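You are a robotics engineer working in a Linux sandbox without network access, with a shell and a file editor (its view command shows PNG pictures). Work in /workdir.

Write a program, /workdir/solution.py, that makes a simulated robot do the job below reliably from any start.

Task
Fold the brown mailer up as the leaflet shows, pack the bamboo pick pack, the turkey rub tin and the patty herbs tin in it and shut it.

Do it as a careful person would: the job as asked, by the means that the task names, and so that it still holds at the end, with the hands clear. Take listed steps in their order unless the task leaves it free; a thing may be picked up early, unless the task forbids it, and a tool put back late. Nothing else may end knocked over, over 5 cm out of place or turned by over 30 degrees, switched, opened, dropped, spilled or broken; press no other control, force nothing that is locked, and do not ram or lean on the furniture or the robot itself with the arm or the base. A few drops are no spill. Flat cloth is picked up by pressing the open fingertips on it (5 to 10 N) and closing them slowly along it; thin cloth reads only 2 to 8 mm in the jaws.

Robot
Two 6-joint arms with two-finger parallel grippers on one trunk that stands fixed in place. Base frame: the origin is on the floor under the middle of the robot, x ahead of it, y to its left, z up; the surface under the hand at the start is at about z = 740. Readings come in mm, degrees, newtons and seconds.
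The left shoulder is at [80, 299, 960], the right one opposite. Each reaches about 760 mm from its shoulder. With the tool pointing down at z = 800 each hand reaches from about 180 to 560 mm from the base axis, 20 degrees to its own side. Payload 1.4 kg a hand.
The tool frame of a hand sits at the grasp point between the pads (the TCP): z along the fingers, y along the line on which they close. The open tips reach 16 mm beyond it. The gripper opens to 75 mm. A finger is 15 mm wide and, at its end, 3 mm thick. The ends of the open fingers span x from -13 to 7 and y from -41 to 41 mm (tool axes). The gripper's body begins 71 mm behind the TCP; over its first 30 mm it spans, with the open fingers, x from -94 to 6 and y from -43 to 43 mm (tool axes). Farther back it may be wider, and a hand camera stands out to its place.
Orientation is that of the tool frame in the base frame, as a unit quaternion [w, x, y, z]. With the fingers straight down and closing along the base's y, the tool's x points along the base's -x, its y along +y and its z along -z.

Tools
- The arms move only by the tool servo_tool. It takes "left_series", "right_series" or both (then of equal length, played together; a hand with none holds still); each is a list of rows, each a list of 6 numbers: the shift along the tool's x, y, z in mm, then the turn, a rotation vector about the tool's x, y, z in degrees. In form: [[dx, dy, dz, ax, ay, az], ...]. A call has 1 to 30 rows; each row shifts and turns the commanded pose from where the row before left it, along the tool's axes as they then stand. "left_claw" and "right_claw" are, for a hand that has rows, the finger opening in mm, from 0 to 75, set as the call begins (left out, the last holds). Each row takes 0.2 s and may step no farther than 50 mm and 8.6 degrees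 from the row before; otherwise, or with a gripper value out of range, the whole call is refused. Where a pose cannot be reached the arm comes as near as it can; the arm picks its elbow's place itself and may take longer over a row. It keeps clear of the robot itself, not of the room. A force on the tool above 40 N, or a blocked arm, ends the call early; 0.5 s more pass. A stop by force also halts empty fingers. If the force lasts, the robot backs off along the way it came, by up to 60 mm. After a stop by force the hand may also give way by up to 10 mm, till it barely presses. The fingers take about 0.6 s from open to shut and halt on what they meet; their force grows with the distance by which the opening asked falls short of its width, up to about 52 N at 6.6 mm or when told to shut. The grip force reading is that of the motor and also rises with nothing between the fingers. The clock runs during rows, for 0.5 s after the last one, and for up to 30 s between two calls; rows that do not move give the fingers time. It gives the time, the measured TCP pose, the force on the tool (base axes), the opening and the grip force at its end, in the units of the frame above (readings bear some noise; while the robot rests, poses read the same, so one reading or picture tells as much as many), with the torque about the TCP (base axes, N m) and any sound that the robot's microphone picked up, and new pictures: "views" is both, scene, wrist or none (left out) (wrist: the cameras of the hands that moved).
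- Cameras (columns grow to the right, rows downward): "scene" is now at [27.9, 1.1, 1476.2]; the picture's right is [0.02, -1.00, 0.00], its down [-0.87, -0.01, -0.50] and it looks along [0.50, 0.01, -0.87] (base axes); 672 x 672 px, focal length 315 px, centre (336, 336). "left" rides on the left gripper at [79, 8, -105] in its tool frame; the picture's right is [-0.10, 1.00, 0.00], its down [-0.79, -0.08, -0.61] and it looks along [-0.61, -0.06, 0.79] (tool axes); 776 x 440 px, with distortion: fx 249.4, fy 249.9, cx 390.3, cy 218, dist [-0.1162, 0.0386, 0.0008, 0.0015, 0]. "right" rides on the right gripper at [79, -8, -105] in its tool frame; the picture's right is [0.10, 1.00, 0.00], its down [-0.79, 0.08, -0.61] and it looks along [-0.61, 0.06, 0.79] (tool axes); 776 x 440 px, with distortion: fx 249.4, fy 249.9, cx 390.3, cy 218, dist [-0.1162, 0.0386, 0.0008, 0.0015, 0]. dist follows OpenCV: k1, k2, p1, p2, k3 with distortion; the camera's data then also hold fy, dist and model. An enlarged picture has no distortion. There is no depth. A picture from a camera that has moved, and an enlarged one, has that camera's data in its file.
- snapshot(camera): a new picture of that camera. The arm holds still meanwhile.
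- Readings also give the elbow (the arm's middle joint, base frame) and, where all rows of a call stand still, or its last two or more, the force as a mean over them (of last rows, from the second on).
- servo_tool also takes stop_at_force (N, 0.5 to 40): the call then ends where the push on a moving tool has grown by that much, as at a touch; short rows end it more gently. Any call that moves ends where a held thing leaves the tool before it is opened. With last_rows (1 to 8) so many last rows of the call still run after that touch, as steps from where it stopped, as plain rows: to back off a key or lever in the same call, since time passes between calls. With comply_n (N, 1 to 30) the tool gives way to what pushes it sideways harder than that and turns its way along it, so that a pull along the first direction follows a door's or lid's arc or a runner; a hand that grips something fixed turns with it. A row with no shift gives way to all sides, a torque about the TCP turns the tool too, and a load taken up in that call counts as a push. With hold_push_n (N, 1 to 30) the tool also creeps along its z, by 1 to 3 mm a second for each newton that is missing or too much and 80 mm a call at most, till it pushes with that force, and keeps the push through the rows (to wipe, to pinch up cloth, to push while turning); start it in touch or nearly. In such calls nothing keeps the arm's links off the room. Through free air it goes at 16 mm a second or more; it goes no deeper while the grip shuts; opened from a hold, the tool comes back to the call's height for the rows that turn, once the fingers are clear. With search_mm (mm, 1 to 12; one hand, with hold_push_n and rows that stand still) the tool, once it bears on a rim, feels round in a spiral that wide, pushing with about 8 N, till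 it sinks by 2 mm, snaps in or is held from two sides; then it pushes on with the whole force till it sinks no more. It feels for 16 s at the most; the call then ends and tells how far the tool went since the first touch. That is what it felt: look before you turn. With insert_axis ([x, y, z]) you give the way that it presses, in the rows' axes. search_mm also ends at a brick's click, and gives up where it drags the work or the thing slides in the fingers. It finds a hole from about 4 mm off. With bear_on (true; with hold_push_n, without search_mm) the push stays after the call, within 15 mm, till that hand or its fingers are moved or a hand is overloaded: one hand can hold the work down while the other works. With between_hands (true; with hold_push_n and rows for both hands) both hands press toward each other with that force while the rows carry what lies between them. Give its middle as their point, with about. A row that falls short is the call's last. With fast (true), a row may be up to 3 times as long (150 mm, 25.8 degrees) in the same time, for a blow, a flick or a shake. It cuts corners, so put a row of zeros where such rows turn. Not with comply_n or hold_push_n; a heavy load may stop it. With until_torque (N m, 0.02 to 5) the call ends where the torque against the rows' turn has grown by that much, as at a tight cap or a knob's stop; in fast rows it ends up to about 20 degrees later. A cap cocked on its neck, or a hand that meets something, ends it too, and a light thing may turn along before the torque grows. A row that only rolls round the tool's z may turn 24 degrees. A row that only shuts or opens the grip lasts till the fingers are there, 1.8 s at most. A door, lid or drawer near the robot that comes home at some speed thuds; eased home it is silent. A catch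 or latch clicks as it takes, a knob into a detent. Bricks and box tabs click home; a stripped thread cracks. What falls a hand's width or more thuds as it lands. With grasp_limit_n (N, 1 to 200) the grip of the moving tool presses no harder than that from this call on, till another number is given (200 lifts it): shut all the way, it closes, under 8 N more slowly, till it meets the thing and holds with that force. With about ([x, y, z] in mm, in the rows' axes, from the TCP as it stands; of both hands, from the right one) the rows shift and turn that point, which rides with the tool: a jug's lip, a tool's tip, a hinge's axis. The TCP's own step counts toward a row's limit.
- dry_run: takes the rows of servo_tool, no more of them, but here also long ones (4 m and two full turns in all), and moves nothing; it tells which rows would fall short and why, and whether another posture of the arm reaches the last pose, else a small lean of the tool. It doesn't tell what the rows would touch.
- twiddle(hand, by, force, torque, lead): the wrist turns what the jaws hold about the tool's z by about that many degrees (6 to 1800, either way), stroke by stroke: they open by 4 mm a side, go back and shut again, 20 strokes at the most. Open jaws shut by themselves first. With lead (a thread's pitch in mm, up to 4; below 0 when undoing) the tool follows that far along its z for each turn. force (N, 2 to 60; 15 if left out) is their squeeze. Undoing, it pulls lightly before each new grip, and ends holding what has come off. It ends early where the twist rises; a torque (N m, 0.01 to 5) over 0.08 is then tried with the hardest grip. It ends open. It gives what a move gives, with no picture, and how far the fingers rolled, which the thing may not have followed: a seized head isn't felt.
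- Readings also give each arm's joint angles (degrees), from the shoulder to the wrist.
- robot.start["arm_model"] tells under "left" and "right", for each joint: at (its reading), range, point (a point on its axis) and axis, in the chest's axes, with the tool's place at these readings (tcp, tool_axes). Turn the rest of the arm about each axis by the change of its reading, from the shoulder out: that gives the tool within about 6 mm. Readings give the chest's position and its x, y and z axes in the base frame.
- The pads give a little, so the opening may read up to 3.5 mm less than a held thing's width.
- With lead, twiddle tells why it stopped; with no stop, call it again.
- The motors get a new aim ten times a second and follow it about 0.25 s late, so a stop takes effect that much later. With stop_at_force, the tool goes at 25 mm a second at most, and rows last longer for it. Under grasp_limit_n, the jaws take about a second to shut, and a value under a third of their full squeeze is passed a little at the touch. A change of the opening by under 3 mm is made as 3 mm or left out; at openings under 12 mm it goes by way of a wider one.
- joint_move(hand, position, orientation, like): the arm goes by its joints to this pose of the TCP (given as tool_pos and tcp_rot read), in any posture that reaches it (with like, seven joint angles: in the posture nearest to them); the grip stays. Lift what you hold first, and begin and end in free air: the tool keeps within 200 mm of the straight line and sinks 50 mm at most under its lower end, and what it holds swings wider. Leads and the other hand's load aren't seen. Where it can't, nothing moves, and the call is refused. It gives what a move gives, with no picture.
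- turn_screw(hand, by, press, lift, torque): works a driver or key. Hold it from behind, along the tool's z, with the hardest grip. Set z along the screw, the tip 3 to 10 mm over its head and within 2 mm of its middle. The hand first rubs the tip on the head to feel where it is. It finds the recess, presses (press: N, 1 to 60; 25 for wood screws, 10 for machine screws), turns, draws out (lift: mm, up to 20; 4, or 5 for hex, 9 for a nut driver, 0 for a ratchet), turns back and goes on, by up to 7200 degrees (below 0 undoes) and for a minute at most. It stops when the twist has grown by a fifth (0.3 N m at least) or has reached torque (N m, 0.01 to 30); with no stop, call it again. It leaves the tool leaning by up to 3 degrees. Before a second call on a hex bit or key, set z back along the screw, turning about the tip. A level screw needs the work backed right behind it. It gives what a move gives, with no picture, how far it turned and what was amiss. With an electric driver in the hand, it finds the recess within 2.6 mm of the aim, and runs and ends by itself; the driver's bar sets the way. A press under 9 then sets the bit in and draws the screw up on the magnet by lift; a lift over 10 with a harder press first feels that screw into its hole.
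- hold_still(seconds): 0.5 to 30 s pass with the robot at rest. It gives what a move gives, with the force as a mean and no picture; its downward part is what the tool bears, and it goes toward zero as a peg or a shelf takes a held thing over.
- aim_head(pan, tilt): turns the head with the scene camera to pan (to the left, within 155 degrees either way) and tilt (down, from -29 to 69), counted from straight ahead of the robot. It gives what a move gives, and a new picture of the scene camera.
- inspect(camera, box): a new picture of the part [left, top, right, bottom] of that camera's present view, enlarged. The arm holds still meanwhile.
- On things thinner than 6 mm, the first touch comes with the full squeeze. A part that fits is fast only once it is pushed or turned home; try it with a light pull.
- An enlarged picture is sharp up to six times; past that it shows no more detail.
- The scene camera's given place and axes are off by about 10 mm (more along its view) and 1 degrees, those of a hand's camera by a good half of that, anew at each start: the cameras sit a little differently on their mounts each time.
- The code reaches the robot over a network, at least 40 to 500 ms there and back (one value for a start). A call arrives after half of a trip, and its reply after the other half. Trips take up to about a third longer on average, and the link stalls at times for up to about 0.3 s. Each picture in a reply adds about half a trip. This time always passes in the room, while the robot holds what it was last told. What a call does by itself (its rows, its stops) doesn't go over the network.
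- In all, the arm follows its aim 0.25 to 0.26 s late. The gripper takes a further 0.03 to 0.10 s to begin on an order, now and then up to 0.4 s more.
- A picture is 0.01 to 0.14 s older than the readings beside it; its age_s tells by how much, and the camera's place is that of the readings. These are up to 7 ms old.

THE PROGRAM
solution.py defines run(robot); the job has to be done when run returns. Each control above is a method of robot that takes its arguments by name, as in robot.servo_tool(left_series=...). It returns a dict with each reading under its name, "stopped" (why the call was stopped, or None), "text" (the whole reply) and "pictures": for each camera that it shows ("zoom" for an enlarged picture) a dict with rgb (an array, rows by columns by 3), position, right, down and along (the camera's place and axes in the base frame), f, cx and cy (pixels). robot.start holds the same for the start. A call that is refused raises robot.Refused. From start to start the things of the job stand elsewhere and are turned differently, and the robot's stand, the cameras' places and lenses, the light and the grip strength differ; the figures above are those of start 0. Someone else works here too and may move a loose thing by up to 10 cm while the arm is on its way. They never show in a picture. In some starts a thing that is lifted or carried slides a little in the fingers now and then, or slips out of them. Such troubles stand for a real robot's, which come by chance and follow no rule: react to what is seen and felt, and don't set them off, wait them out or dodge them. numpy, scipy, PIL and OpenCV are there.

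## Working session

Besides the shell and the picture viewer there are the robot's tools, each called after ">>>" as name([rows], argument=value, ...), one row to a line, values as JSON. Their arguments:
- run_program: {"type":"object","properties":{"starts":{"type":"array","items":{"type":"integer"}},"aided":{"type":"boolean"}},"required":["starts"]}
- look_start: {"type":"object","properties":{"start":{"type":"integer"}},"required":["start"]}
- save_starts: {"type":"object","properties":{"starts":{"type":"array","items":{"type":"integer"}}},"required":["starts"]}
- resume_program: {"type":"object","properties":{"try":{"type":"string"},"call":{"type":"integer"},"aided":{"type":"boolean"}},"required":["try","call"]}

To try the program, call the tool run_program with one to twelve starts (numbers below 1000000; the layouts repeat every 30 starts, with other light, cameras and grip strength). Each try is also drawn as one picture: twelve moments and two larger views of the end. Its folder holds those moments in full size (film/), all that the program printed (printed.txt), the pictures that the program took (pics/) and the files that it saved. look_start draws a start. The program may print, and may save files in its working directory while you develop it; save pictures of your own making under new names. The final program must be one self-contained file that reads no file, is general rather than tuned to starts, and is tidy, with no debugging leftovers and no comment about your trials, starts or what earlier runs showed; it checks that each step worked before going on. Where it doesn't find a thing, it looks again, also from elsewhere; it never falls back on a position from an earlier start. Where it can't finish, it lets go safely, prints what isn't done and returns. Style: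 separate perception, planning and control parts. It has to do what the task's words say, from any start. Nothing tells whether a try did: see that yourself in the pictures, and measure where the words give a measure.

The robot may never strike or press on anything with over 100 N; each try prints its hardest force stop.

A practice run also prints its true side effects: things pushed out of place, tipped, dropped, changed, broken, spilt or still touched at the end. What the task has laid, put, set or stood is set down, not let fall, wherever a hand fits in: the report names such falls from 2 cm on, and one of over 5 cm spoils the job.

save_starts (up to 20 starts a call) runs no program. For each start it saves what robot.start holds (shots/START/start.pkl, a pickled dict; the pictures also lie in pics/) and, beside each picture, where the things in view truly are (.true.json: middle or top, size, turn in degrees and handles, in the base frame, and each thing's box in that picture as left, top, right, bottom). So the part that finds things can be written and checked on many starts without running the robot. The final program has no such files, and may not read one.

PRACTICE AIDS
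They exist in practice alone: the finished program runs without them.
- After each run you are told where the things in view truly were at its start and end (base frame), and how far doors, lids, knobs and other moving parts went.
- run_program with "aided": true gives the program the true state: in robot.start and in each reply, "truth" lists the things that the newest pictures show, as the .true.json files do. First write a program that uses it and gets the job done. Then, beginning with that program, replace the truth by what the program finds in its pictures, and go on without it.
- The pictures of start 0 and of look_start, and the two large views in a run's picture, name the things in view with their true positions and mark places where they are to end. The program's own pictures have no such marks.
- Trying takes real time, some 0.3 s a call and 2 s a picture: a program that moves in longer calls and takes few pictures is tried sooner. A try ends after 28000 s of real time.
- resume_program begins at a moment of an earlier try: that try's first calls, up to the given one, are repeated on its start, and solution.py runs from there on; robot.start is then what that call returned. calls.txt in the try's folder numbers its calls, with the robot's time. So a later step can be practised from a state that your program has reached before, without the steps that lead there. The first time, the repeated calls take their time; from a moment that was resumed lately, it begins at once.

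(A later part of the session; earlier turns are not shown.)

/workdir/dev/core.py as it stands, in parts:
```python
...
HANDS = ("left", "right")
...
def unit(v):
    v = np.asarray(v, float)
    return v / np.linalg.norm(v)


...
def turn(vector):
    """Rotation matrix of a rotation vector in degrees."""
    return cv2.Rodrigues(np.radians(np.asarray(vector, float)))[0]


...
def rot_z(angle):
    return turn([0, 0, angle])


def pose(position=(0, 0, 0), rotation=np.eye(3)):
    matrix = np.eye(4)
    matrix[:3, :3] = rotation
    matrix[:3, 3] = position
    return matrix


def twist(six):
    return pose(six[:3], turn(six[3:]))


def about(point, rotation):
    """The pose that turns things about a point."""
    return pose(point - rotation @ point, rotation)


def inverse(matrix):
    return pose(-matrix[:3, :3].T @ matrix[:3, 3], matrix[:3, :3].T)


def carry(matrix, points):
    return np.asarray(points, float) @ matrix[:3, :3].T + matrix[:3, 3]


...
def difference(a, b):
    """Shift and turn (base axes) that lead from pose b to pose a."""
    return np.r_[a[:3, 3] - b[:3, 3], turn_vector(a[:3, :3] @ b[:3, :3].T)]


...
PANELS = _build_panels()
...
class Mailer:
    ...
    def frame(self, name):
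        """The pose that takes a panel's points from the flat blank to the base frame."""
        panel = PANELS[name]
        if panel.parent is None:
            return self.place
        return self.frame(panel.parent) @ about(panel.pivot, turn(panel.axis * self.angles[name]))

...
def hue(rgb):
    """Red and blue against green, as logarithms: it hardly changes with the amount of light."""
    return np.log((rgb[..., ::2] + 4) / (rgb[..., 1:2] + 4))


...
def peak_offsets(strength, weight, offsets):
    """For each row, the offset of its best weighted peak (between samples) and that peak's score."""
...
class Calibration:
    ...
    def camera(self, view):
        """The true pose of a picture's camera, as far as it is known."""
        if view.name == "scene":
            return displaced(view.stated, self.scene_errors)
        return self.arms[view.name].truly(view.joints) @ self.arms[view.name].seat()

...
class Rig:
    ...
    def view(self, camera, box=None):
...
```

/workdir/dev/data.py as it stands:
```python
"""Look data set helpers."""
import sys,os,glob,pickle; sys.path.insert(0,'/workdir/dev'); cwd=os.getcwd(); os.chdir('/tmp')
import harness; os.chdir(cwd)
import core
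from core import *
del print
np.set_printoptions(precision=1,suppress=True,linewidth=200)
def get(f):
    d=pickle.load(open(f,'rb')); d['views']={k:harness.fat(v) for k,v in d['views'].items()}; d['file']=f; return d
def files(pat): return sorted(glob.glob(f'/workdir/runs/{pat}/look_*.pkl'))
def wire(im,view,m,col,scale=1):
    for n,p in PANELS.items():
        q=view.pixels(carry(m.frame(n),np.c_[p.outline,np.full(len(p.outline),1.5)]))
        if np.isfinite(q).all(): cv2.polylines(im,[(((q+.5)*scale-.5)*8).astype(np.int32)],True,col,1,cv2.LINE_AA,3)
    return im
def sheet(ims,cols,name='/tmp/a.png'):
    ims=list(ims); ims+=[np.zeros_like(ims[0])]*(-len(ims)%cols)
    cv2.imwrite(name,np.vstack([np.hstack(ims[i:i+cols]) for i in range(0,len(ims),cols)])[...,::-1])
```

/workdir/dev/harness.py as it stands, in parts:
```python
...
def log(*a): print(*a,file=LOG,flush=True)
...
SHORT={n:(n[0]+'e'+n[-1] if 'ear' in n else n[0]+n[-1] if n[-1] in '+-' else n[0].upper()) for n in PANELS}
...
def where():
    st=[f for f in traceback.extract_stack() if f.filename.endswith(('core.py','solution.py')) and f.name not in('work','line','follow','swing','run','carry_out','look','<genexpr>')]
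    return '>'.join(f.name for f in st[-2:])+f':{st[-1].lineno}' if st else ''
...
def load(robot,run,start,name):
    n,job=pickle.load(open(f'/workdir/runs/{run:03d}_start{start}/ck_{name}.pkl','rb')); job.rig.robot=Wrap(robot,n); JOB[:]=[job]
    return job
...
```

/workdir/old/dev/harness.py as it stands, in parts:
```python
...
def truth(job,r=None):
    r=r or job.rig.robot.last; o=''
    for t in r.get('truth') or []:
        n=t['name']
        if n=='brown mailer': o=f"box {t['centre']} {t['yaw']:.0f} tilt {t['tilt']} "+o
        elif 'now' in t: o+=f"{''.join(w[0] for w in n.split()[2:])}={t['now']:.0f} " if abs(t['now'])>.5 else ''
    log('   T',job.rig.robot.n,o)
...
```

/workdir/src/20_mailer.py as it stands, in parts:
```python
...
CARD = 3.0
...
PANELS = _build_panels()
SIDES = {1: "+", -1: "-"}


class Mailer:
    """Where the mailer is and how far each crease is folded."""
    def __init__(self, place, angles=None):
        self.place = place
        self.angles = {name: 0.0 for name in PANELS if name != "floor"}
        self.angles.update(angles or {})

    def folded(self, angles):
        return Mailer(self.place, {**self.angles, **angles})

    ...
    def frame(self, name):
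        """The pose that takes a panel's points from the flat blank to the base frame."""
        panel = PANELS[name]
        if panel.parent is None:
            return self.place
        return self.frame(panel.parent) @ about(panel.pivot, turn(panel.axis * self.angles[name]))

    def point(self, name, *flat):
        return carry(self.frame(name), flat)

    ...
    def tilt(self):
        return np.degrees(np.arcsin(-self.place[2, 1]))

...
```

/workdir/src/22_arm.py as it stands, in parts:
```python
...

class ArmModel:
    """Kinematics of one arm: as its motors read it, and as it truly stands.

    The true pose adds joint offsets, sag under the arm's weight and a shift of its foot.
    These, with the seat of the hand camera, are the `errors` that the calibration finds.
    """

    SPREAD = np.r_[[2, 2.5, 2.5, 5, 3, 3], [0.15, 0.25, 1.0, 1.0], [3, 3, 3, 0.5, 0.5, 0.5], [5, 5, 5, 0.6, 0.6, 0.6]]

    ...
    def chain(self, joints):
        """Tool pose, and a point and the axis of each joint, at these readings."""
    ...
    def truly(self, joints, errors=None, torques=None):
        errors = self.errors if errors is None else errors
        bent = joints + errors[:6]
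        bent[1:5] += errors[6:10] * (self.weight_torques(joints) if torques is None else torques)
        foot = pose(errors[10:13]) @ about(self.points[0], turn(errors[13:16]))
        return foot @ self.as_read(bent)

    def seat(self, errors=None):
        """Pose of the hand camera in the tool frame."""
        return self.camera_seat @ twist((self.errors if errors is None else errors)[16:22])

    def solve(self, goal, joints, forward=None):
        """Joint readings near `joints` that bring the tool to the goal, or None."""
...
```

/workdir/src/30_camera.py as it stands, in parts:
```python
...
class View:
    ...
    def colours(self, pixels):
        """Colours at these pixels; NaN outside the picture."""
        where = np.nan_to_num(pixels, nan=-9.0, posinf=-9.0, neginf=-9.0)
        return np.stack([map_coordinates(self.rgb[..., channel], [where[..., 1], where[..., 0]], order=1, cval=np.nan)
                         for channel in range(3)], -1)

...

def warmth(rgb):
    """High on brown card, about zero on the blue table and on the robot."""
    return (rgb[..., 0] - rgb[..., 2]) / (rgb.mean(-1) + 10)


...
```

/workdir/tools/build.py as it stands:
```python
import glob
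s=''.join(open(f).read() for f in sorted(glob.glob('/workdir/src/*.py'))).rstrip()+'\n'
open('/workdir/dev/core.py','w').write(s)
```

View /tmp/a.png

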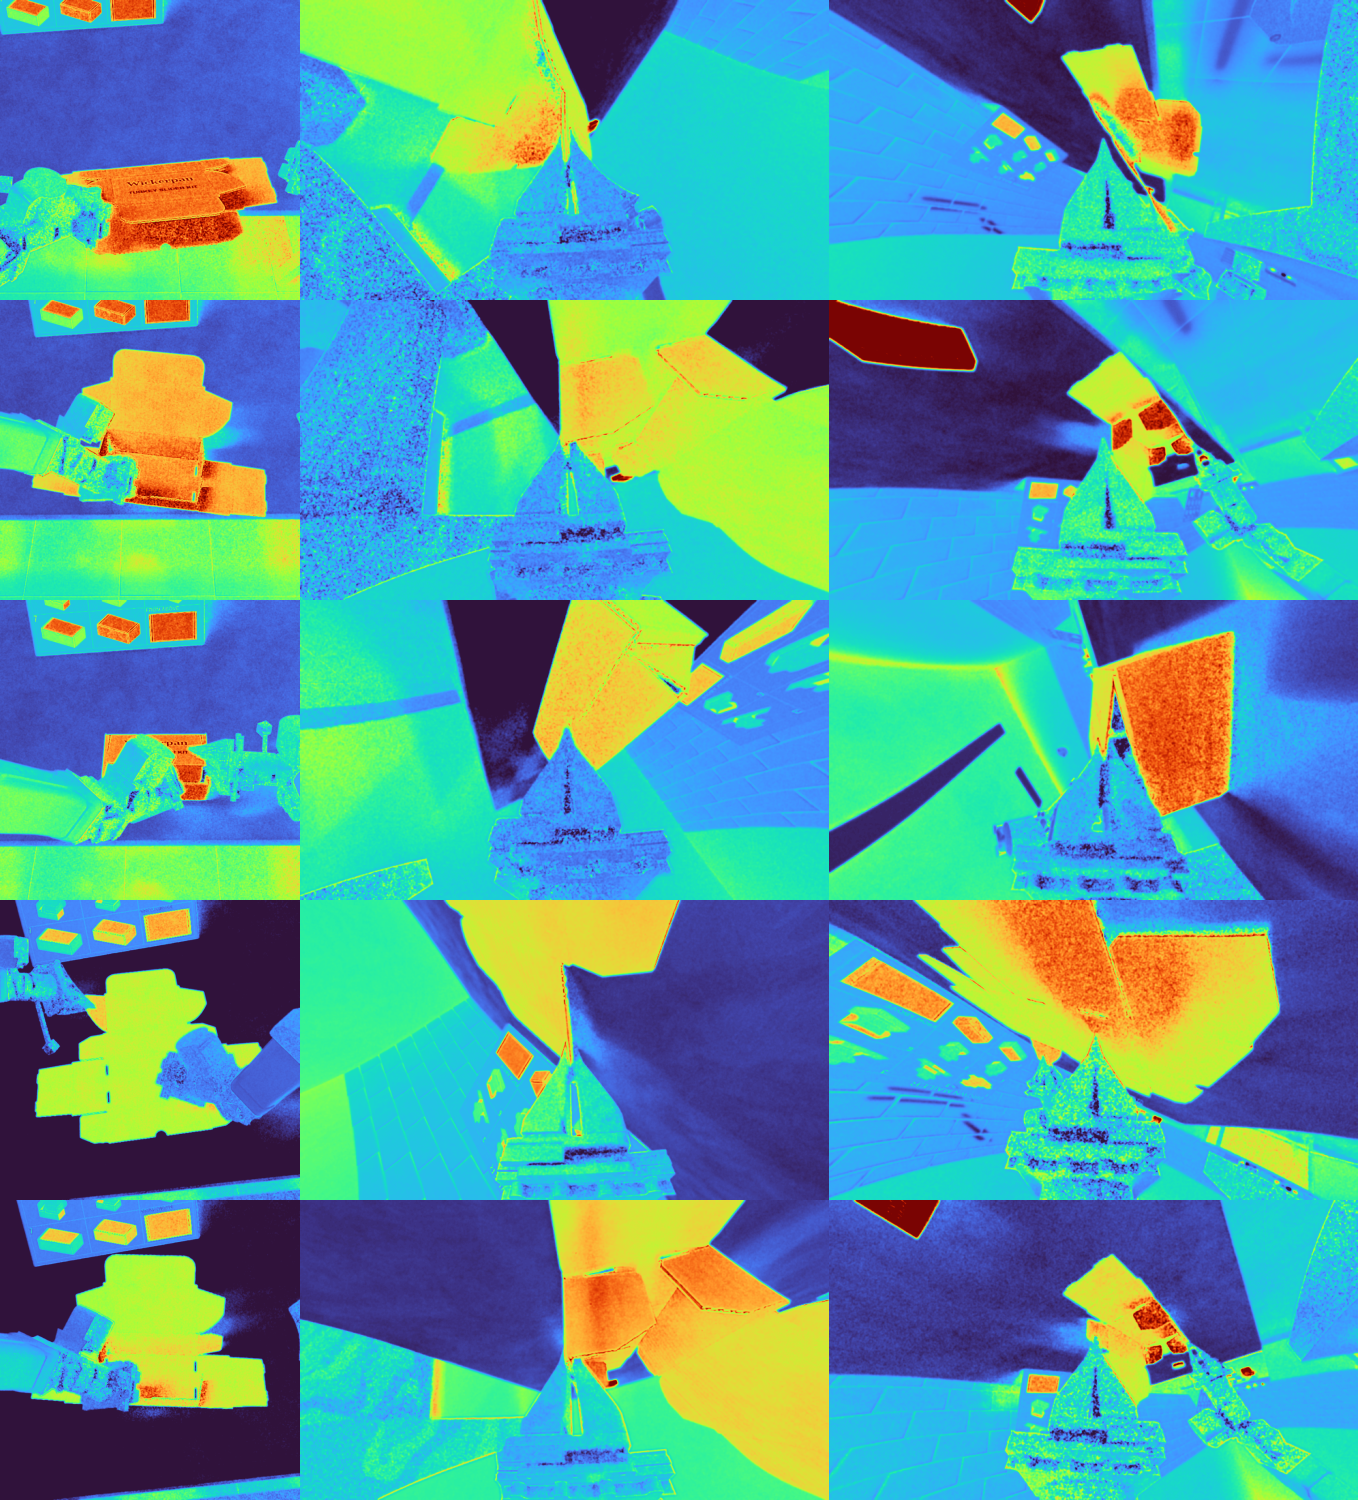

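```bash
cd /workdir && cat > /tmp/v4.py <<'E'
import sys; sys.path.insert(0,'/workdir/dev')
from data import *
out=[]
for r in (14,16):
  fs=files(f'060_start{r}'); row=[]
  for k in ('scene',)+HANDS:
    H=np.zeros((2,300,300))
    for f in fs[::2]:
        d=get(f); v=d['views'][k]; px=np.stack(np.meshgrid(np.arange(2,v.size[0],4),np.arange(2,v.size[1],4)),-1).reshape(-1,2)
        rays=v.rays(px); o=v.camera[:3,3]; hit=np.zeros(len(px),bool)
        for n,p in PANELS.items():
            I=inverse(d['truth'].frame(n)); oo=carry(I,o); rr=rays@I[:3,:3].T; t=(1.5-oo[2])/rr[:,2]; q=oo+t[:,None]*rr
            m=np.zeros((500,500),np.uint8); cv2.fillPoly(m,[np.round(p.outline+[250,150]).astype(np.int32)],1)
            ij=np.clip(np.round(q[:,:2]+[250,150]),0,499).astype(int); hit|=(t>0)&(m[ij[:,1],ij[:,0]]>0)
        rgb=v.rgb[px[:,1],px[:,0]]; h=hue(rgb)-get(fs[0])['views'][k].table_hue if 0 else hue(rgb)-v.table_hue; ok=rgb[:,0]>25
        for c in (0,1): s=ok&(hit==c); H[c]+=np.histogram2d(-h[s,1],h[s,0],300,[[-.3,1.2],[-.3,1.2]])[0]
    g=np.log1p(H)/np.log1p(H).max(); im=(np.stack([g[1],g[0],g[0]],-1)*255).astype(np.uint8).copy()
    for t in np.arange(0,1.1,.2): i=int((t+.3)*200); im[i,::4]=160; im[::4,i]=160
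    row.append(cv2.resize(im,None,fx=1.4,fy=1.4))
  out+=row
sheet(out,3)
E
python3 /tmp/v4.py
```

```text
(no output)
```

View /tmp/a.png

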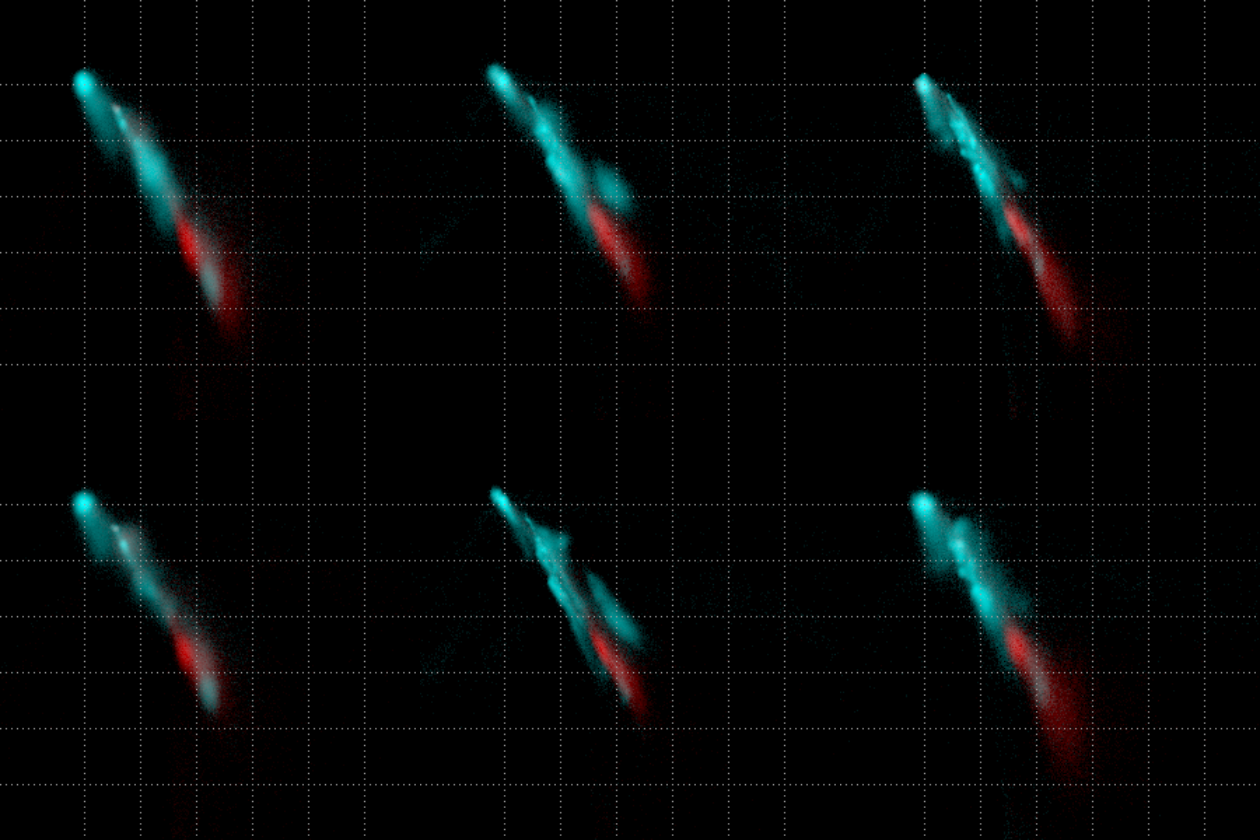

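```bash
cd /workdir && python3 - <<'E'
import re
p='src/20_mailer.py'; s=open(p).read()
s=s.replace('''SIDES = {1: "+", -1: "-"}
''','''CREASES = list(PANELS)[1:]
SIDES = {1: "+", -1: "-"}
''')
s=s.replace('''        self.angles = {name: 0.0 for name in PANELS if name != "floor"}
        self.angles.update(angles or {})
''','''        self.angles = {**dict.fromkeys(CREASES, 0.0), **(angles or {})}
        self._frames = {"floor": place}
''')
s=s.replace('''        panel = PANELS[name]
        if panel.parent is None:
            return self.place
        return self.frame(panel.parent) @ about(panel.pivot, turn(panel.axis * self.angles[name]))
''','''        if name not in self._frames:
            panel = PANELS[name]
            self._frames[name] = self.frame(panel.parent) @ about(panel.pivot, turn(panel.axis * self.angles[name]))
        return self._frames[name]
''')
open(p,'w').write(s)

p='src/22_arm.py'; s=open(p).read()
s=s.replace('''class ArmModel:''','''def _block(xs, ys, zs):
    return np.array([(x, y, z) for x in xs for y in ys for z in zs], float)


def _rod(start, end, radius):
    ball = np.array([unit(corner) for corner in _block(*[(-1, 0, 1)] * 3) if corner.any()])
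    return np.vstack([start + radius * ball, end + radius * ball])


def hand_parts(opening):
    """Convex pieces that enclose a hand (tool frame): its fingers, their rail, the motor and the camera."""
    gap = opening / 2
    fingers = [np.vstack([_block((-9, 7), (gap - 1, gap + 5), [17]), _block((-96, 8), (gap - 1, gap + 25), [-71])]) * [1, side, 1]
               for side in (-1, 1)]
    return fingers + [_block((-97, 9), (-62, 62), (-108, -69)), _rod([-44, 0, -135], [-44, 0, -215], 46),
                      _rod([0, 0, -125], [80, 0, -120], 14), _rod([85, 0, -112], [85, 0, -112], 32)]


class ArmModel:''')
s=s.replace('''    def seat(self, errors=None):''','''    def body(self, joints, opening):
        """Convex pieces that enclose the hand and the arm (base frame)."""
        tool, (read, points, _) = self.truly(joints), self.chain(joints)
        wrist = carry(tool @ inverse(read), points[3:5])
        return [_rod(points[1], points[2], 62), _rod(points[2], wrist[0], 58), _rod(wrist[0], wrist[1], 62)] + \\
               [carry(tool, part) for part in hand_parts(opening)]

    def seat(self, errors=None):''')
open(p,'w').write(s)
E
cat > src/36_track.py <<'E'
# ======================================================================================
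# Perception: the mailer in any state of folding
#
# The edges of its panels are matched to the pictures of all cameras at once: where card meets
# something else by the change of hue, where card lies before card by the change of light.
# ======================================================================================

class Edges:
    """Points along the cut edges and the creases of all panels, on the flat blank."""

    def __init__(self, spacing=6.0):
        panels, points, normals, cut = [], [], [], []
        for index, (name, panel) in enumerate(PANELS.items()):
            for edge, (a, b) in enumerate(zip(panel.outline, np.roll(panel.outline, -1, 0))):
                along, count = unit([*(b - a), 0]), int(np.linalg.norm(b - a) // spacing)
                on_crease = np.linalg.norm(np.cross(panel.axis, [*(a + b) / 2, CARD / 2] - panel.pivot)) < 0.5
                if edge not in panel.joined or (on_crease and panel.parent):
                    for share in (np.arange(count) + 0.5) / max(count, 1):
                        panels.append(index)
                        points.append([*(a + share * (b - a)), CARD / 2])
                        normals.append([along[1], -along[0], 0])
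                        cut.append(not on_crease)
        self.panels, self.points, self.normals, self.cut = map(np.array, (panels, points, normals, cut))


def hangs_on(name, crease):
    return name is not None and (name == crease or hangs_on(PANELS[name].parent, crease))


def _panel_map():
    """Which panel covers each square millimetre of the blank, counted from 1."""
    cells = np.zeros((500, 500), np.uint8)
    for index, panel in enumerate(PANELS.values()):
        cv2.fillPoly(cells, [np.round(panel.outline + MAP_ORIGIN).astype(np.int32)], index + 1)
    return cells.T


EDGES = Edges()
MAP_ORIGIN = np.array([250, 160])
PANEL_MAP = _panel_map()
MOVED_BY = np.array([[hangs_on(name, crease) for crease in CREASES] for name in PANELS])


def first_hits(frames, eye, points):
    """How far before each point the line of sight first meets a panel: below 0 behind it, minus infinity if it meets none."""
    turns, shifts = frames[:, :3, :3], frames[:, :3, 3]
    origins, rays = (eye - shifts)[:, None] @ turns, (points - eye) @ turns
    shares = (CARD / 2 - origins[..., 2]) / (rays[..., 2] + 1e-9)
    cells = np.clip(origins[..., :2] + shares[..., None] * rays[..., :2] + MAP_ORIGIN + 0.5, 0, 499).astype(int)
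    hit = (PANEL_MAP[cells[..., 0], cells[..., 1]] == np.arange(1, len(frames) + 1)[:, None]) & (shares > 0)
    return (1 - np.where(hit, shares, np.inf).min(0)) * np.linalg.norm(points - eye, axis=1)


class SeenEdges:
    """The mailer's edge points as a camera would see them.  `across` points out of the panel, square to the line of sight."""

    def __init__(self, mailer, eye):
        frames = np.array([mailer.frame(name) for name in PANELS])
        turns = frames[EDGES.panels, :3, :3]
        middles = np.einsum("nij,nj->ni", turns, EDGES.points) + frames[EDGES.panels, :3, 3]
        outward, faces = np.einsum("nij,nj->ni", turns, EDGES.normals), turns[:, :, 2]
        rays = (middles - eye) / np.linalg.norm(middles - eye, axis=1)[:, None]
        across = np.cross(np.cross(faces, outward), rays)
        self.length = np.linalg.norm(across, axis=1) + 1e-9
        self.breadth = np.abs((across * outward).sum(1)) / self.length
        self.across = across * (np.sign((across * outward).sum(1)) / self.length)[:, None]
        self.outward, self.middles = outward, middles
        thickness = CARD / 2 * np.where(EDGES.cut, np.abs((faces * self.across).sum(1)), 1)
        self.rims = middles + thickness[:, None] * self.across
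        visible = first_hits(frames, eye, middles - 2 * outward) < 2
        backdrop = first_hits(frames, eye, self.rims + 2.5 * self.across)
        folds = np.abs([0, *mailer.angles.values()])[EDGES.panels] > 45
        self.skyline = visible & np.isinf(backdrop)
        self.inner = visible & np.isfinite(backdrop) & (backdrop < 2) & (EDGES.cut | folds)


class Sight:
    """What a picture says of the card: how much each pixel is like it, and where it has sharp lines.  NaN where hidden."""

    def __init__(self, view, card_brownness, obstacles):
        self.view, self.eye = view, view.camera[:3, 3]
        hidden = np.zeros(view.rgb.shape[:2], np.uint8)
        for part in obstacles:
            pixels = view.pixels(part)
            pixels = np.clip(pixels[np.isfinite(pixels[:, 0])], -9999, 9999).astype(np.int32)
            if len(pixels) > 2:
                cv2.fillConvexPoly(hidden, cv2.convexHull(pixels), 1)
        hues = hue(view.rgb)
        coloured = np.abs(hues[..., 0] + 0.62 * hues[..., 1] - 0.02) > 0.3
        hidden |= cv2.dilate(cv2.morphologyEx(coloured.astype(np.uint8), cv2.MORPH_OPEN, np.ones((3, 3))), np.ones((7, 7)))
        unknown = np.where(hidden, np.nan, 0).astype(np.float32)
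        self.brown = np.minimum(brownness(view.rgb) - card_brownness, 0.1) + unknown
        self.card = np.clip((self.brown + 0.24) / 0.16, 0, 1)
        light = np.log(view.rgb[..., 0] + view.rgb[..., 1] + 30)
        slopes = [cv2.Sobel(light, cv2.CV_32F, dx, 1 - dx) ** 2 for dx in (0, 1)]
        ridges = np.sqrt(cv2.GaussianBlur(sum(slopes), (0, 0), 1.2))
        self.ridges = ridges / np.median(ridges[brownness(view.rgb) > card_brownness - 0.3]) + unknown
        self.lines = np.clip((cv2.dilate(np.nan_to_num(self.ridges), np.ones((5, 5))) - 2.2) / 2, 0, 1) + unknown

    def read(self, picture, points):
        return self.sample(picture, self.view.pixels(points))

    @staticmethod
    def sample(picture, pixels):
        flat = np.nan_to_num(pixels, nan=-9, posinf=-9, neginf=-9).astype(np.float32).reshape(-1, pixels.shape[-2], 2)
        return cv2.remap(picture, flat, None, cv2.INTER_LINEAR, borderValue=np.nan).reshape(pixels.shape[:-1])

    def support(self, edges, slack, move=lambda points: points):
        """How much the picture speaks for these edges, each within some slack.  `move` may give many places for them."""
        depth = np.minimum(slack / (edges.breadth + 1e-3), 14)[:, None]
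        inside = self.read(self.card, move(edges.middles - depth * edges.outward))
        outside = self.read(self.card, move(edges.rims + slack * edges.across))
        lines = self.read(self.lines, move(edges.middles))
        weight = edges.length * np.minimum(edges.breadth / 0.25, 1)
        score = np.nan_to_num(inside - 1) + np.nan_to_num(inside * (1 - 1.7 * outside)) * edges.skyline
        return (weight * score + edges.length * np.nan_to_num(inside * 0.6 * (lines - 0.4)) * edges.inner).sum(-1)

    def offsets(self, edges, span):
        """How far across each edge point the nearest fitting edge of the picture lies, and how sure it is (NaN if hidden)."""
        points = np.where(edges.skyline[:, None], edges.rims, edges.middles)
        pixels = self.view.pixels(points)
        steps = self.view.pixels(points + edges.across) - pixels
        pixel = (steps / np.linalg.norm(steps, axis=1)[:, None])[:, None]
        offsets = np.linspace(-span, span, int(2 * span) + 9)
        line = pixels[:, None] + offsets[:, None] * steps[:, None]
        gate = self.sample(self.card, line - 3 * pixel) * (1 - self.sample(self.card, line + 3 * pixel))
        drop = self.sample(self.brown, line - pixel) - self.sample(self.brown, line + pixel)
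        ridges = self.sample(self.ridges, line)
        strength = np.where(edges.skyline[:, None], drop / 0.15, ridges / 4)
        fitting = np.where(edges.skyline[:, None], gate, (ridges > 2.8) * self.sample(self.card, line))
        peaks = (strength > np.roll(strength, 1, 1)) & (strength >= np.roll(strength, -1, 1))
        weight = np.nan_to_num(peaks * fitting * np.exp(-0.5 * (offsets / span) ** 2) / np.maximum(strength, 1) ** 0.7)
        found, score = peak_offsets(np.nan_to_num(strength), weight, offsets)
        trust = np.clip(2 * score - 0.5, 0, 1) * edges.length * (edges.skyline + 0.4 * edges.inner)
        return found, trust + 0 * gate[:, len(offsets) // 2]


class Tracker:
    """Fits the mailer to pictures, beginning with what is expected.

    `spreads` tells how far each crease may be from its expected angle.  `holds` lists the gripped panels, each with
    points between the fingers (base frame) and where on the flat blank these are.
    """

    PIVOT = PANELS["back"].pivot

    def __init__(self, expected, spreads, sights, holds):
        self.expected, self.sights, self.holds = expected, sights, holds
        rocking = [2, 10, 2] if abs(expected.tilt()) > 8 else [0.2, 0.2, 0.2]
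        self.spreads = np.array([25, 25, *rocking, 8] + [spreads[crease] for crease in CREASES], float)

    def state(self, values):
        """The mailer after a shift and a turn about its back crease, and with its creases folded further."""
        place = self.expected.place @ pose(self.PIVOT) @ twist(values[:6]) @ pose(-self.PIVOT)
        return Mailer(place, dict(zip(CREASES, values[6:] + list(self.expected.angles.values()))))

    def locate(self, reach):
        """The best fit within a reach of the expected place, and the share of the outline in view that agrees with it."""
        values = self._refine(np.zeros(len(self.spreads)), [], (4, 4))[0]
        values = self._search_place(values, reach)
        for index in 6 + np.flatnonzero(self.spreads[6:] > 5):
            values = self._search_angle(values, index)
        values, agreement = self._refine(values, self.sights, (14, 10, 7, 5, 3, 3))
        return self.state(values), agreement

    def _search_place(self, values, reach):
        mailer, step = self.state(values), max(reach / 10, 5)
        edges = [SeenEdges(mailer, sight.eye) for sight in self.sights]
        shifts = np.stack(np.meshgrid(*[np.arange(-reach, reach + 1, step)] * 2, [0]), -1).reshape(-1, 3)
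        pivot, best = carry(mailer.place, self.PIVOT), (-np.inf, None)
        for yaw in np.arange(-reach, reach + 1, 2 * step) / 4:
            def move(points):
                return carry(about(pivot, rot_z(yaw)), points) + (shifts @ self.expected.place[:3, :3].T * [1, 1, 0])[:, None]
            scores = sum(sight.support(seen, step, move) for sight, seen in zip(self.sights, edges))
            scores -= 0.2 * np.linalg.norm(shifts, axis=1) + 0.5 * abs(yaw)
            if scores.max() > best[0]:
                best = scores.max(), np.r_[shifts[scores.argmax()], 0, 0, yaw, np.zeros(len(CREASES))]
        return values + best[1]

    def _search_angle(self, values, index):
        crease = CREASES[index - 6]
        panel, spread = PANELS[crease], self.spreads[index]
        lever = np.linalg.norm(np.cross(panel.axis, EDGES.points[MOVED_BY[EDGES.panels, index - 6]] - panel.pivot), axis=1).max()
        step = min(np.degrees(7 / lever), 4)
        changes = np.arange(-(2.5 * spread // step), 2.5 * spread // step + 1) * step
        changes = changes[np.abs(self.expected.angles[crease] + changes - 75) < 105]
        trials = [np.r_[values[:index], change, values[index + 1:]] for change in changes]

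        def merit(trial):
            mailer = self.state(trial)
            return (sum(sight.support(SeenEdges(mailer, sight.eye), 4) for sight in self.sights)
                    - 2 * abs(trial[index]) / spread - sum(np.log1p(self._slips(mailer)[0] ** 2)))

        return max(trials, key=merit)

    def _slopes(self, mailer, panels, points, directions):
        """How far points of panels move along directions, for each unit of each value."""
        axes = np.vstack([mailer.place[:3, :3].T] + [mailer.direction(crease, *PANELS[crease].axis) for crease in CREASES])
        pivots = np.array([carry(mailer.place, self.PIVOT)] * 3 + [mailer.point(crease, *PANELS[crease].pivot) for crease in CREASES])
        turning = np.radians(np.cross(points, directions) @ axes.T - directions @ np.cross(axes, pivots).T)
        turning[:, 3:] *= MOVED_BY[panels]
        return np.c_[directions @ self.expected.place[:3, :3], turning]

    def _slips(self, mailer):
        """How far the gripped panels are from the fingers, in units of what is likely; and the slopes of that."""
        misses, slopes = [np.zeros(0)], [np.zeros((0, len(self.spreads)))]
        for name, points, on_blank in self.holds:
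            frame = mailer.frame(name)
            for direction in (frame[:3, :3] / [5, 5, 1.5]).T:
                misses.append((points - carry(frame, on_blank)) @ direction)
                slopes.append(self._slopes(mailer, list(PANELS).index(name), carry(frame, on_blank), np.tile(direction, (len(points), 1))))
        return np.concatenate(misses), np.vstack(slopes)

    def _refine(self, values, sights, spans):
        """Robust least squares on the edges.  Each camera may sit a little off its known place."""
        count, agreed, in_view = len(values), 0, 0
        play = np.concatenate([self.spreads] + [[0.3] * 3 + [0.02] * 3 if sight.view.name == "scene" else [1.5] * 3 + [0.5] * 3
                                                for sight in sights])
        values = np.r_[values, np.zeros(len(play) - count)]
        for span in spans:
            mailer, agreed, in_view = self.state(values[:count]), 0, 0
            misses, slopes = self._slips(mailer)
            rows = [(misses, np.pad(slopes, ((0, 0), (0, len(play) - count))), np.ones(len(misses)))]
            for index, sight in enumerate(sights):
                edges, own = SeenEdges(mailer, sight.eye), slice(count + 6 * index, count + 6 * index + 6)
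                slopes = np.zeros((len(edges.rims), len(play)))
                slopes[:, :count] = self._slopes(mailer, EDGES.panels, edges.rims, edges.across)
                slopes[:, own] = np.c_[edges.across, np.radians(np.cross(edges.rims - sight.eye, edges.across))]
                drift = (slopes[:, own] @ values[own])[:, None] * edges.across
                edges.rims, edges.middles = edges.rims + drift, edges.middles + drift
                found, trust = sight.offsets(edges, span)
                used, scale = trust > 0, max(span / 3.5, 1.2)
                rows.append((found[used] / scale, slopes[used] / scale, 0.4 * trust[used]))
                agreed += (edges.skyline & used & (np.abs(found) < 2)).sum()
                in_view += (edges.skyline & np.isfinite(trust) & (edges.breadth > 0.2)).sum()
            misses, slopes, trust = (np.concatenate(column) for column in zip(*rows))
            step = np.zeros(len(play))
            for _ in range(4):
                weighted = slopes.T * trust / (1 + (misses - slopes @ step) ** 2)
                step = np.linalg.solve(weighted @ slopes + np.diag(play ** -2.0), weighted @ misses - values / play ** 2)
            values = values + step
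        return values[:count], agreed / (in_view + 20)
E
python3 - <<'E'
p='/workdir/src/30_camera.py'; s=open(p).read()
s=s.replace('''def warmth(rgb):''','''def brownness(rgb):
    """Red against blue, as a logarithm: the card has more of it than the table, the floor and the walls."""
    return np.log((rgb[..., 0] + 4) / (rgb[..., 2] + 4))


def warmth(rgb):''')
open(p,'w').write(s)
E
python3 tools/build.py
cat > tools/track_eval.py <<'E'
"""usage: track_eval.py runglob [look numbers] ; DRAW=1 draws overlays"""
import sys,time; sys.path.insert(0,'/workdir/dev')
from data import *
from harness import fmt,SHORT
PADS=np.array([[0,0,14],[0,0,-2],[-10,0,4.]])
def fix(m): return Mailer(m.place,m.angles)
def levels(d):
    o={}
    for k,v in d['views'].items():
        pts=carry(d['truth'].place,[(x,y,3) for x in range(-80,81,10) for y in range(-100,270,10)]); o[k]=np.nanpercentile(brownness(v.colours(v.pixels(pts))),60)
    return o
def sights_of(d,lev):
    S=[]
    for k,v in d['views'].items():
        parts=[p for h in HANDS for p in d['arms'][h].body(d['joints'][h],d['openings'][h])[slice(3,6) if h==k else slice(None)]]
        S.append(Sight(v,lev[k],parts))
    return S
def overlay(s,m):
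    im=np.clip(s.view.raw*1.4,0,255).astype(np.uint8); im[np.isnan(s.card)]//=2; im[np.isnan(s.card),2]+=50
    e=SeenEdges(m,s.eye); f,t=s.offsets(e,3); px=s.view.pixels(e.rims)
    for p,a,b,ff,tt in zip(px,e.skyline,e.inner,f,t):
        if (a or b) and np.isfinite(p).all() and np.isfinite(tt) and np.abs(p).max()<2000:
            ok=tt>0 and abs(ff)<2; cv2.circle(im,tuple((p*8).astype(int).tolist()),12,((0,255,0) if ok else (255,0,0)) if a else ((0,255,255) if ok else (255,0,255)),-1,cv2.LINE_AA,3)
    return cv2.resize(im,(int(im.shape[1]*440/im.shape[0]),440),interpolation=cv2.INTER_AREA)
if __name__=='__main__':
  rows=[]; want=[int(a) for a in sys.argv[2:]]
  for run in sorted(glob.glob('/workdir/runs/'+sys.argv[1])):
    fs=sorted(glob.glob(run+'/look_*.pkl')); last=None; seats={}
    for f in fs:
        n=int(f[-7:-4]); d=pickle.load(open(f,'rb')); prior,truth=fix(d['prior']),fix(d['truth'])
        if last is None: lev=d.get('levels') or levels(get(f)); last=prior
        tools={h:d['arms'][h].truly(d['joints'][h]) for h in HANDS}; holds=[]
        for h,p in d['grips'].items():
            if p in PANELS:
                pts=carry(tools[h],PADS); seat=seats.get((h,p))
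                if seat is None: seat=carry(inverse(prior.frame(p)),pts)
                holds.append((p,pts,np.c_[seat[:,:2],[1.5]*3]))
        seats={(h,p):carry(inverse(truth.frame(p)),carry(tools[h],PADS)) for h,p in d['grips'].items() if p in PANELS}
        spreads={c:15 if abs(prior.angles[c]-last.angles[c])>.01 else 3 for c in CREASES}; last=truth
        for s in '+-':
            if prior.angles['inner'+s]>80:
                prior=prior.folded({'rim'+s:80,'inner'+s:99}); spreads.update({k+s:.3 for k in ('outer','rim','inner','front_ear','back_ear')})
        if 'holds' in d: holds,spreads=d['holds'],d['spreads']
        if want and n not in want: continue
        d=get(f); t0=time.time(); S=sights_of(d,lev)
        if os.environ.get('ONLY'): S=[s for s in S if s.view.name in os.environ['ONLY']]
        m,agree=Tracker(prior,spreads,S,holds).locate(30); dt=time.time()-t0
        e=difference(m.place,truth.place); bad={c:m.angles[c]-truth.angles[c] for c in d['known'] if abs(m.angles[c]-truth.angles[c])>2.5}
        print(os.path.basename(run)[:3]+'_'+run.split('start')[1],n,d['where'].split('>')[-1].split(':')[0][:12],f'{e[0]:.1f} {e[1]:.1f} y{e[5]:.1f}',f't{m.tilt()-truth.tilt():.0f}' if abs(m.tilt()-truth.tilt())>1 else '',' '.join(f'{SHORT[c]}{v:+.0f}' for c,v in bad.items()),f'a{agree:.2f} {dt:.1f}s')
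        if os.environ.get('DRAW'): rows.append(np.hstack([overlay(s,truth if os.environ['DRAW']=='t' else m) for s in S]))
  if rows: sheet(rows,1)
E
DRAW=1 python3 tools/track_eval.py 060_start14 171 239 449
```

```text
060_14 171 overfold_bac -1.2 -0.8 y-0.1  w-+4 a1.07 0.9s
060_14 239 fold_ear -1.7 -0.2 y-0.3   a0.96 0.6s
060_14 449 tuck_in 0.4 -0.4 y0.1   a0.94 0.8s
```

View /tmp/a.png

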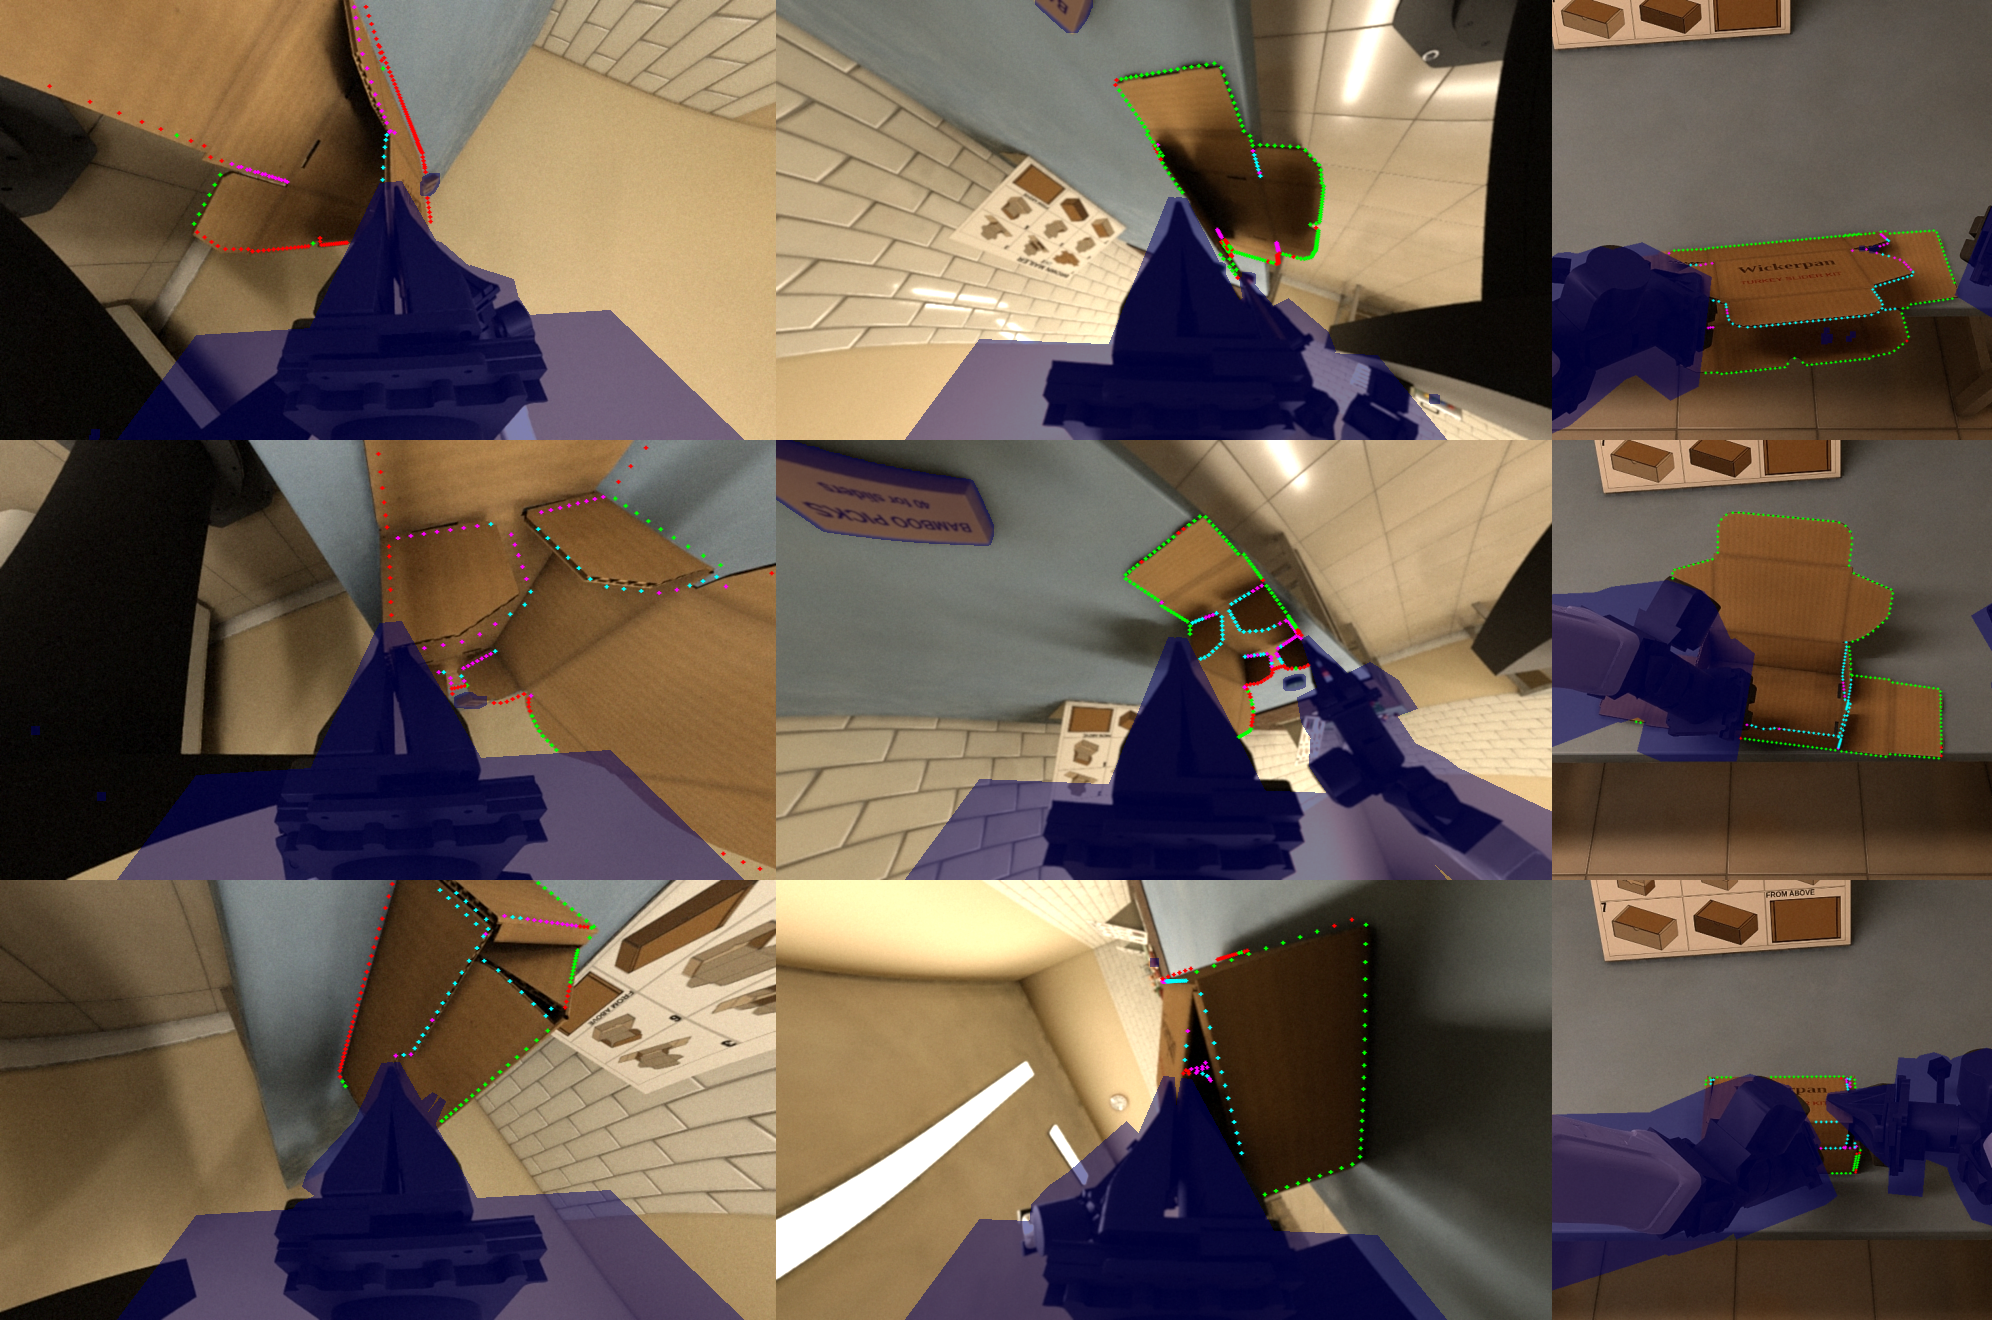

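```bash
cd /workdir && python3 tools/track_eval.py 060_start14 > /tmp/e14.txt & cd /workdir && python3 tools/track_eval.py 060_start16 > /tmp/e16.txt; wait; paste <(cut -c8- /tmp/e14.txt) <(cut -c8- /tmp/e16.txt) | column -t -s$'\t'
```

```text
bash: column: command not found
```

```bash
cd /workdir && paste -d'|' <(cut -c8- /tmp/e14.txt) <(cut -c8- /tmp/e16.txt) | sed 's/  */ /g'
```

```text
117 fold_long_wa -0.7 -0.1 y-0.2 F-4 a0.86 1.2s|232 fold_long_wa 0.3 0.4 y-0.3 a0.95 1.1s
121 hold -0.8 -0.1 y-0.1 F-3 a0.87 0.6s|236 hold 0.3 0.3 y-0.2 a0.94 0.6s
126 hold -0.4 0.1 y-0.1 a0.87 0.6s|241 hold 0.4 0.3 y-0.2 a0.94 0.6s
135 take_flat_wi -0.4 0.1 y-0.2 a0.90 0.6s|251 take_flat_wi 0.6 0.3 y-0.3 a0.93 0.7s
145 take_flat_wi -0.2 -0.0 y-0.2 a0.87 0.6s|264 take_flat_wi 0.6 0.3 y-0.3 a0.92 0.7s
158 hold -0.8 0.5 y-0.3 a0.91 0.8s|274 hold 0.2 0.6 y-0.3 a0.95 0.7s
163 hold -1.1 0.2 y-0.3 a1.02 0.7s|279 hold 0.1 0.2 y-0.3 a1.06 0.6s
171 overfold_bac -1.2 -0.8 y-0.1 w-+4 a1.07 1.2s|287 overfold_bac -1.3 0.3 y-0.5 w-+5 a1.26 1.3s
183 offer_front_ -0.8 -0.2 y-0.3 a1.03 1.2s|299 offer_front_ 1.2 0.5 y-0.2 a1.05 1.2s
193 raise_front_ -1.7 0.3 y-0.4 be++17 a0.97 1.1s|309 raise_front_ 0.0 0.2 y-0.5 be++16 a1.08 1.1s
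201 fold_ear -1.3 0.1 y-0.3 fe--3 a0.98 0.7s|317 fold_ear 0.1 0.6 y-0.5 a1.08 0.8s
209 fold_ear -1.5 0.1 y-0.3 a0.97 0.7s|326 fold_ear 0.1 0.3 y-0.5 a1.07 0.7s
222 carry_to -1.9 -0.3 y-0.1 a0.90 0.7s|339 carry_to 0.1 0.4 y-0.3 w-+5 a0.98 0.7s
230 fold_ear -1.6 -0.3 y-0.2 a0.94 0.8s|347 fold_ear 0.5 0.0 y-0.3 a1.05 0.7s
239 fold_ear -1.7 -0.2 y-0.3 a0.96 0.7s|356 fold_ear 0.1 0.3 y-0.4 a1.06 0.7s
246 heel -0.6 0.2 y-0.2 a0.83 0.8s|363 heel 0.4 0.7 y-0.4 a0.87 0.9s
256 pull_back_wa -1.1 -0.1 y-0.4 a0.96 1.0s|373 pull_back_wa 0.1 0.5 y-0.4 a0.87 1.0s
272 roll_side_wa -0.8 -0.3 y0.2 a0.82 0.6s|389 roll_side_wa 0.3 -0.1 y-0.1 a0.85 0.6s
287 heel -1.0 0.1 y-0.4 a0.89 0.9s|406 heel 0.3 0.2 y-0.5 a0.92 0.9s
303 roll_side_wa -0.8 -0.1 y-0.5 a0.93 0.6s|422 roll_side_wa 0.3 0.1 y-0.5 a0.94 0.6s
311 set_box_free 0.0 0.0 y-0.4 a0.93 0.7s|430 set_box_free 1.2 0.5 y-0.3 a0.90 0.9s
323 put_in -0.2 -0.1 y-0.2 a0.90 0.7s|444 put_in 1.1 0.1 y-0.2 a0.87 0.7s
337 pack 0.1 -0.2 y-0.3 a0.93 0.6s|459 pack 1.3 0.1 y-0.3 a0.89 0.7s
342 set_box_free 0.2 -0.2 y-0.3 a0.93 0.8s|464 set_box_free 1.4 0.1 y-0.2 a0.88 0.8s
354 put_in -0.1 -0.1 y-0.4 w--3 a0.89 0.7s|478 put_in 1.3 0.5 y-0.6 a0.86 0.7s
366 pack 0.2 -0.2 y-0.2 a0.92 0.7s|490 pack 1.4 0.2 y-0.6 a0.90 1.0s
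371 set_box_free 0.1 -0.3 y-0.3 a0.92 1.2s|497 set_box_free 1.4 0.2 y-0.6 a0.90 0.8s
386 put_in 0.1 -0.1 y-0.2 a0.91 0.8s|502 set_box_free 1.4 0.2 y-0.6 a0.90 0.8s
396 pack -0.1 -0.1 y-0.3 a0.93 0.7s|516 put_in 1.2 0.4 y-0.6 a0.87 0.6s
403 clamp_lid 0.1 -0.0 y-0.3 w++3 a1.13 0.6s|526 pack 1.1 0.2 y-0.6 a0.90 0.7s
409 clamp_lid -0.2 0.2 y-0.3 a0.95 0.9s|533 clamp_lid 0.9 0.4 y-0.6 a1.10 0.5s
419 fold_wing -0.7 -0.5 y-0.2 w++4 a1.02 0.7s|539 clamp_lid 0.7 0.8 y-0.3 a0.97 0.7s
431 fold_wing -0.4 0.0 y0.1 a0.97 0.7s|549 fold_wing 0.5 -0.4 y-0.4 a0.88 0.6s
435 lower_lid -0.6 -0.3 y0.1 a0.85 0.8s|561 fold_wing 0.8 0.2 y-0.1 a0.78 0.7s
441 shut -0.2 -0.3 y-0.5 a0.92 0.7s|565 lower_lid 0.8 0.1 y-0.3 a0.85 0.8s
449 tuck_in 0.4 -0.4 y0.1 a0.94 0.9s|571 shut 1.0 -0.2 y-0.7 w-+3 a0.93 0.8s
457 press_lid_ho 0.1 -0.3 y-0.2 T-3 w++69 a1.17 0.6s|579 tuck_in 1.1 0.4 y-0.5 a0.86 0.9s
463 press_lid_ho 0.8 -0.4 y-0.1 w+-3 a0.87 0.9s|587 press_lid_ho 1.2 -0.2 y-0.3 w++69 a1.03 0.7s
|593 press_lid_ho 1.8 -0.4 y-0.4 w+-3 a0.86 1.0s
```

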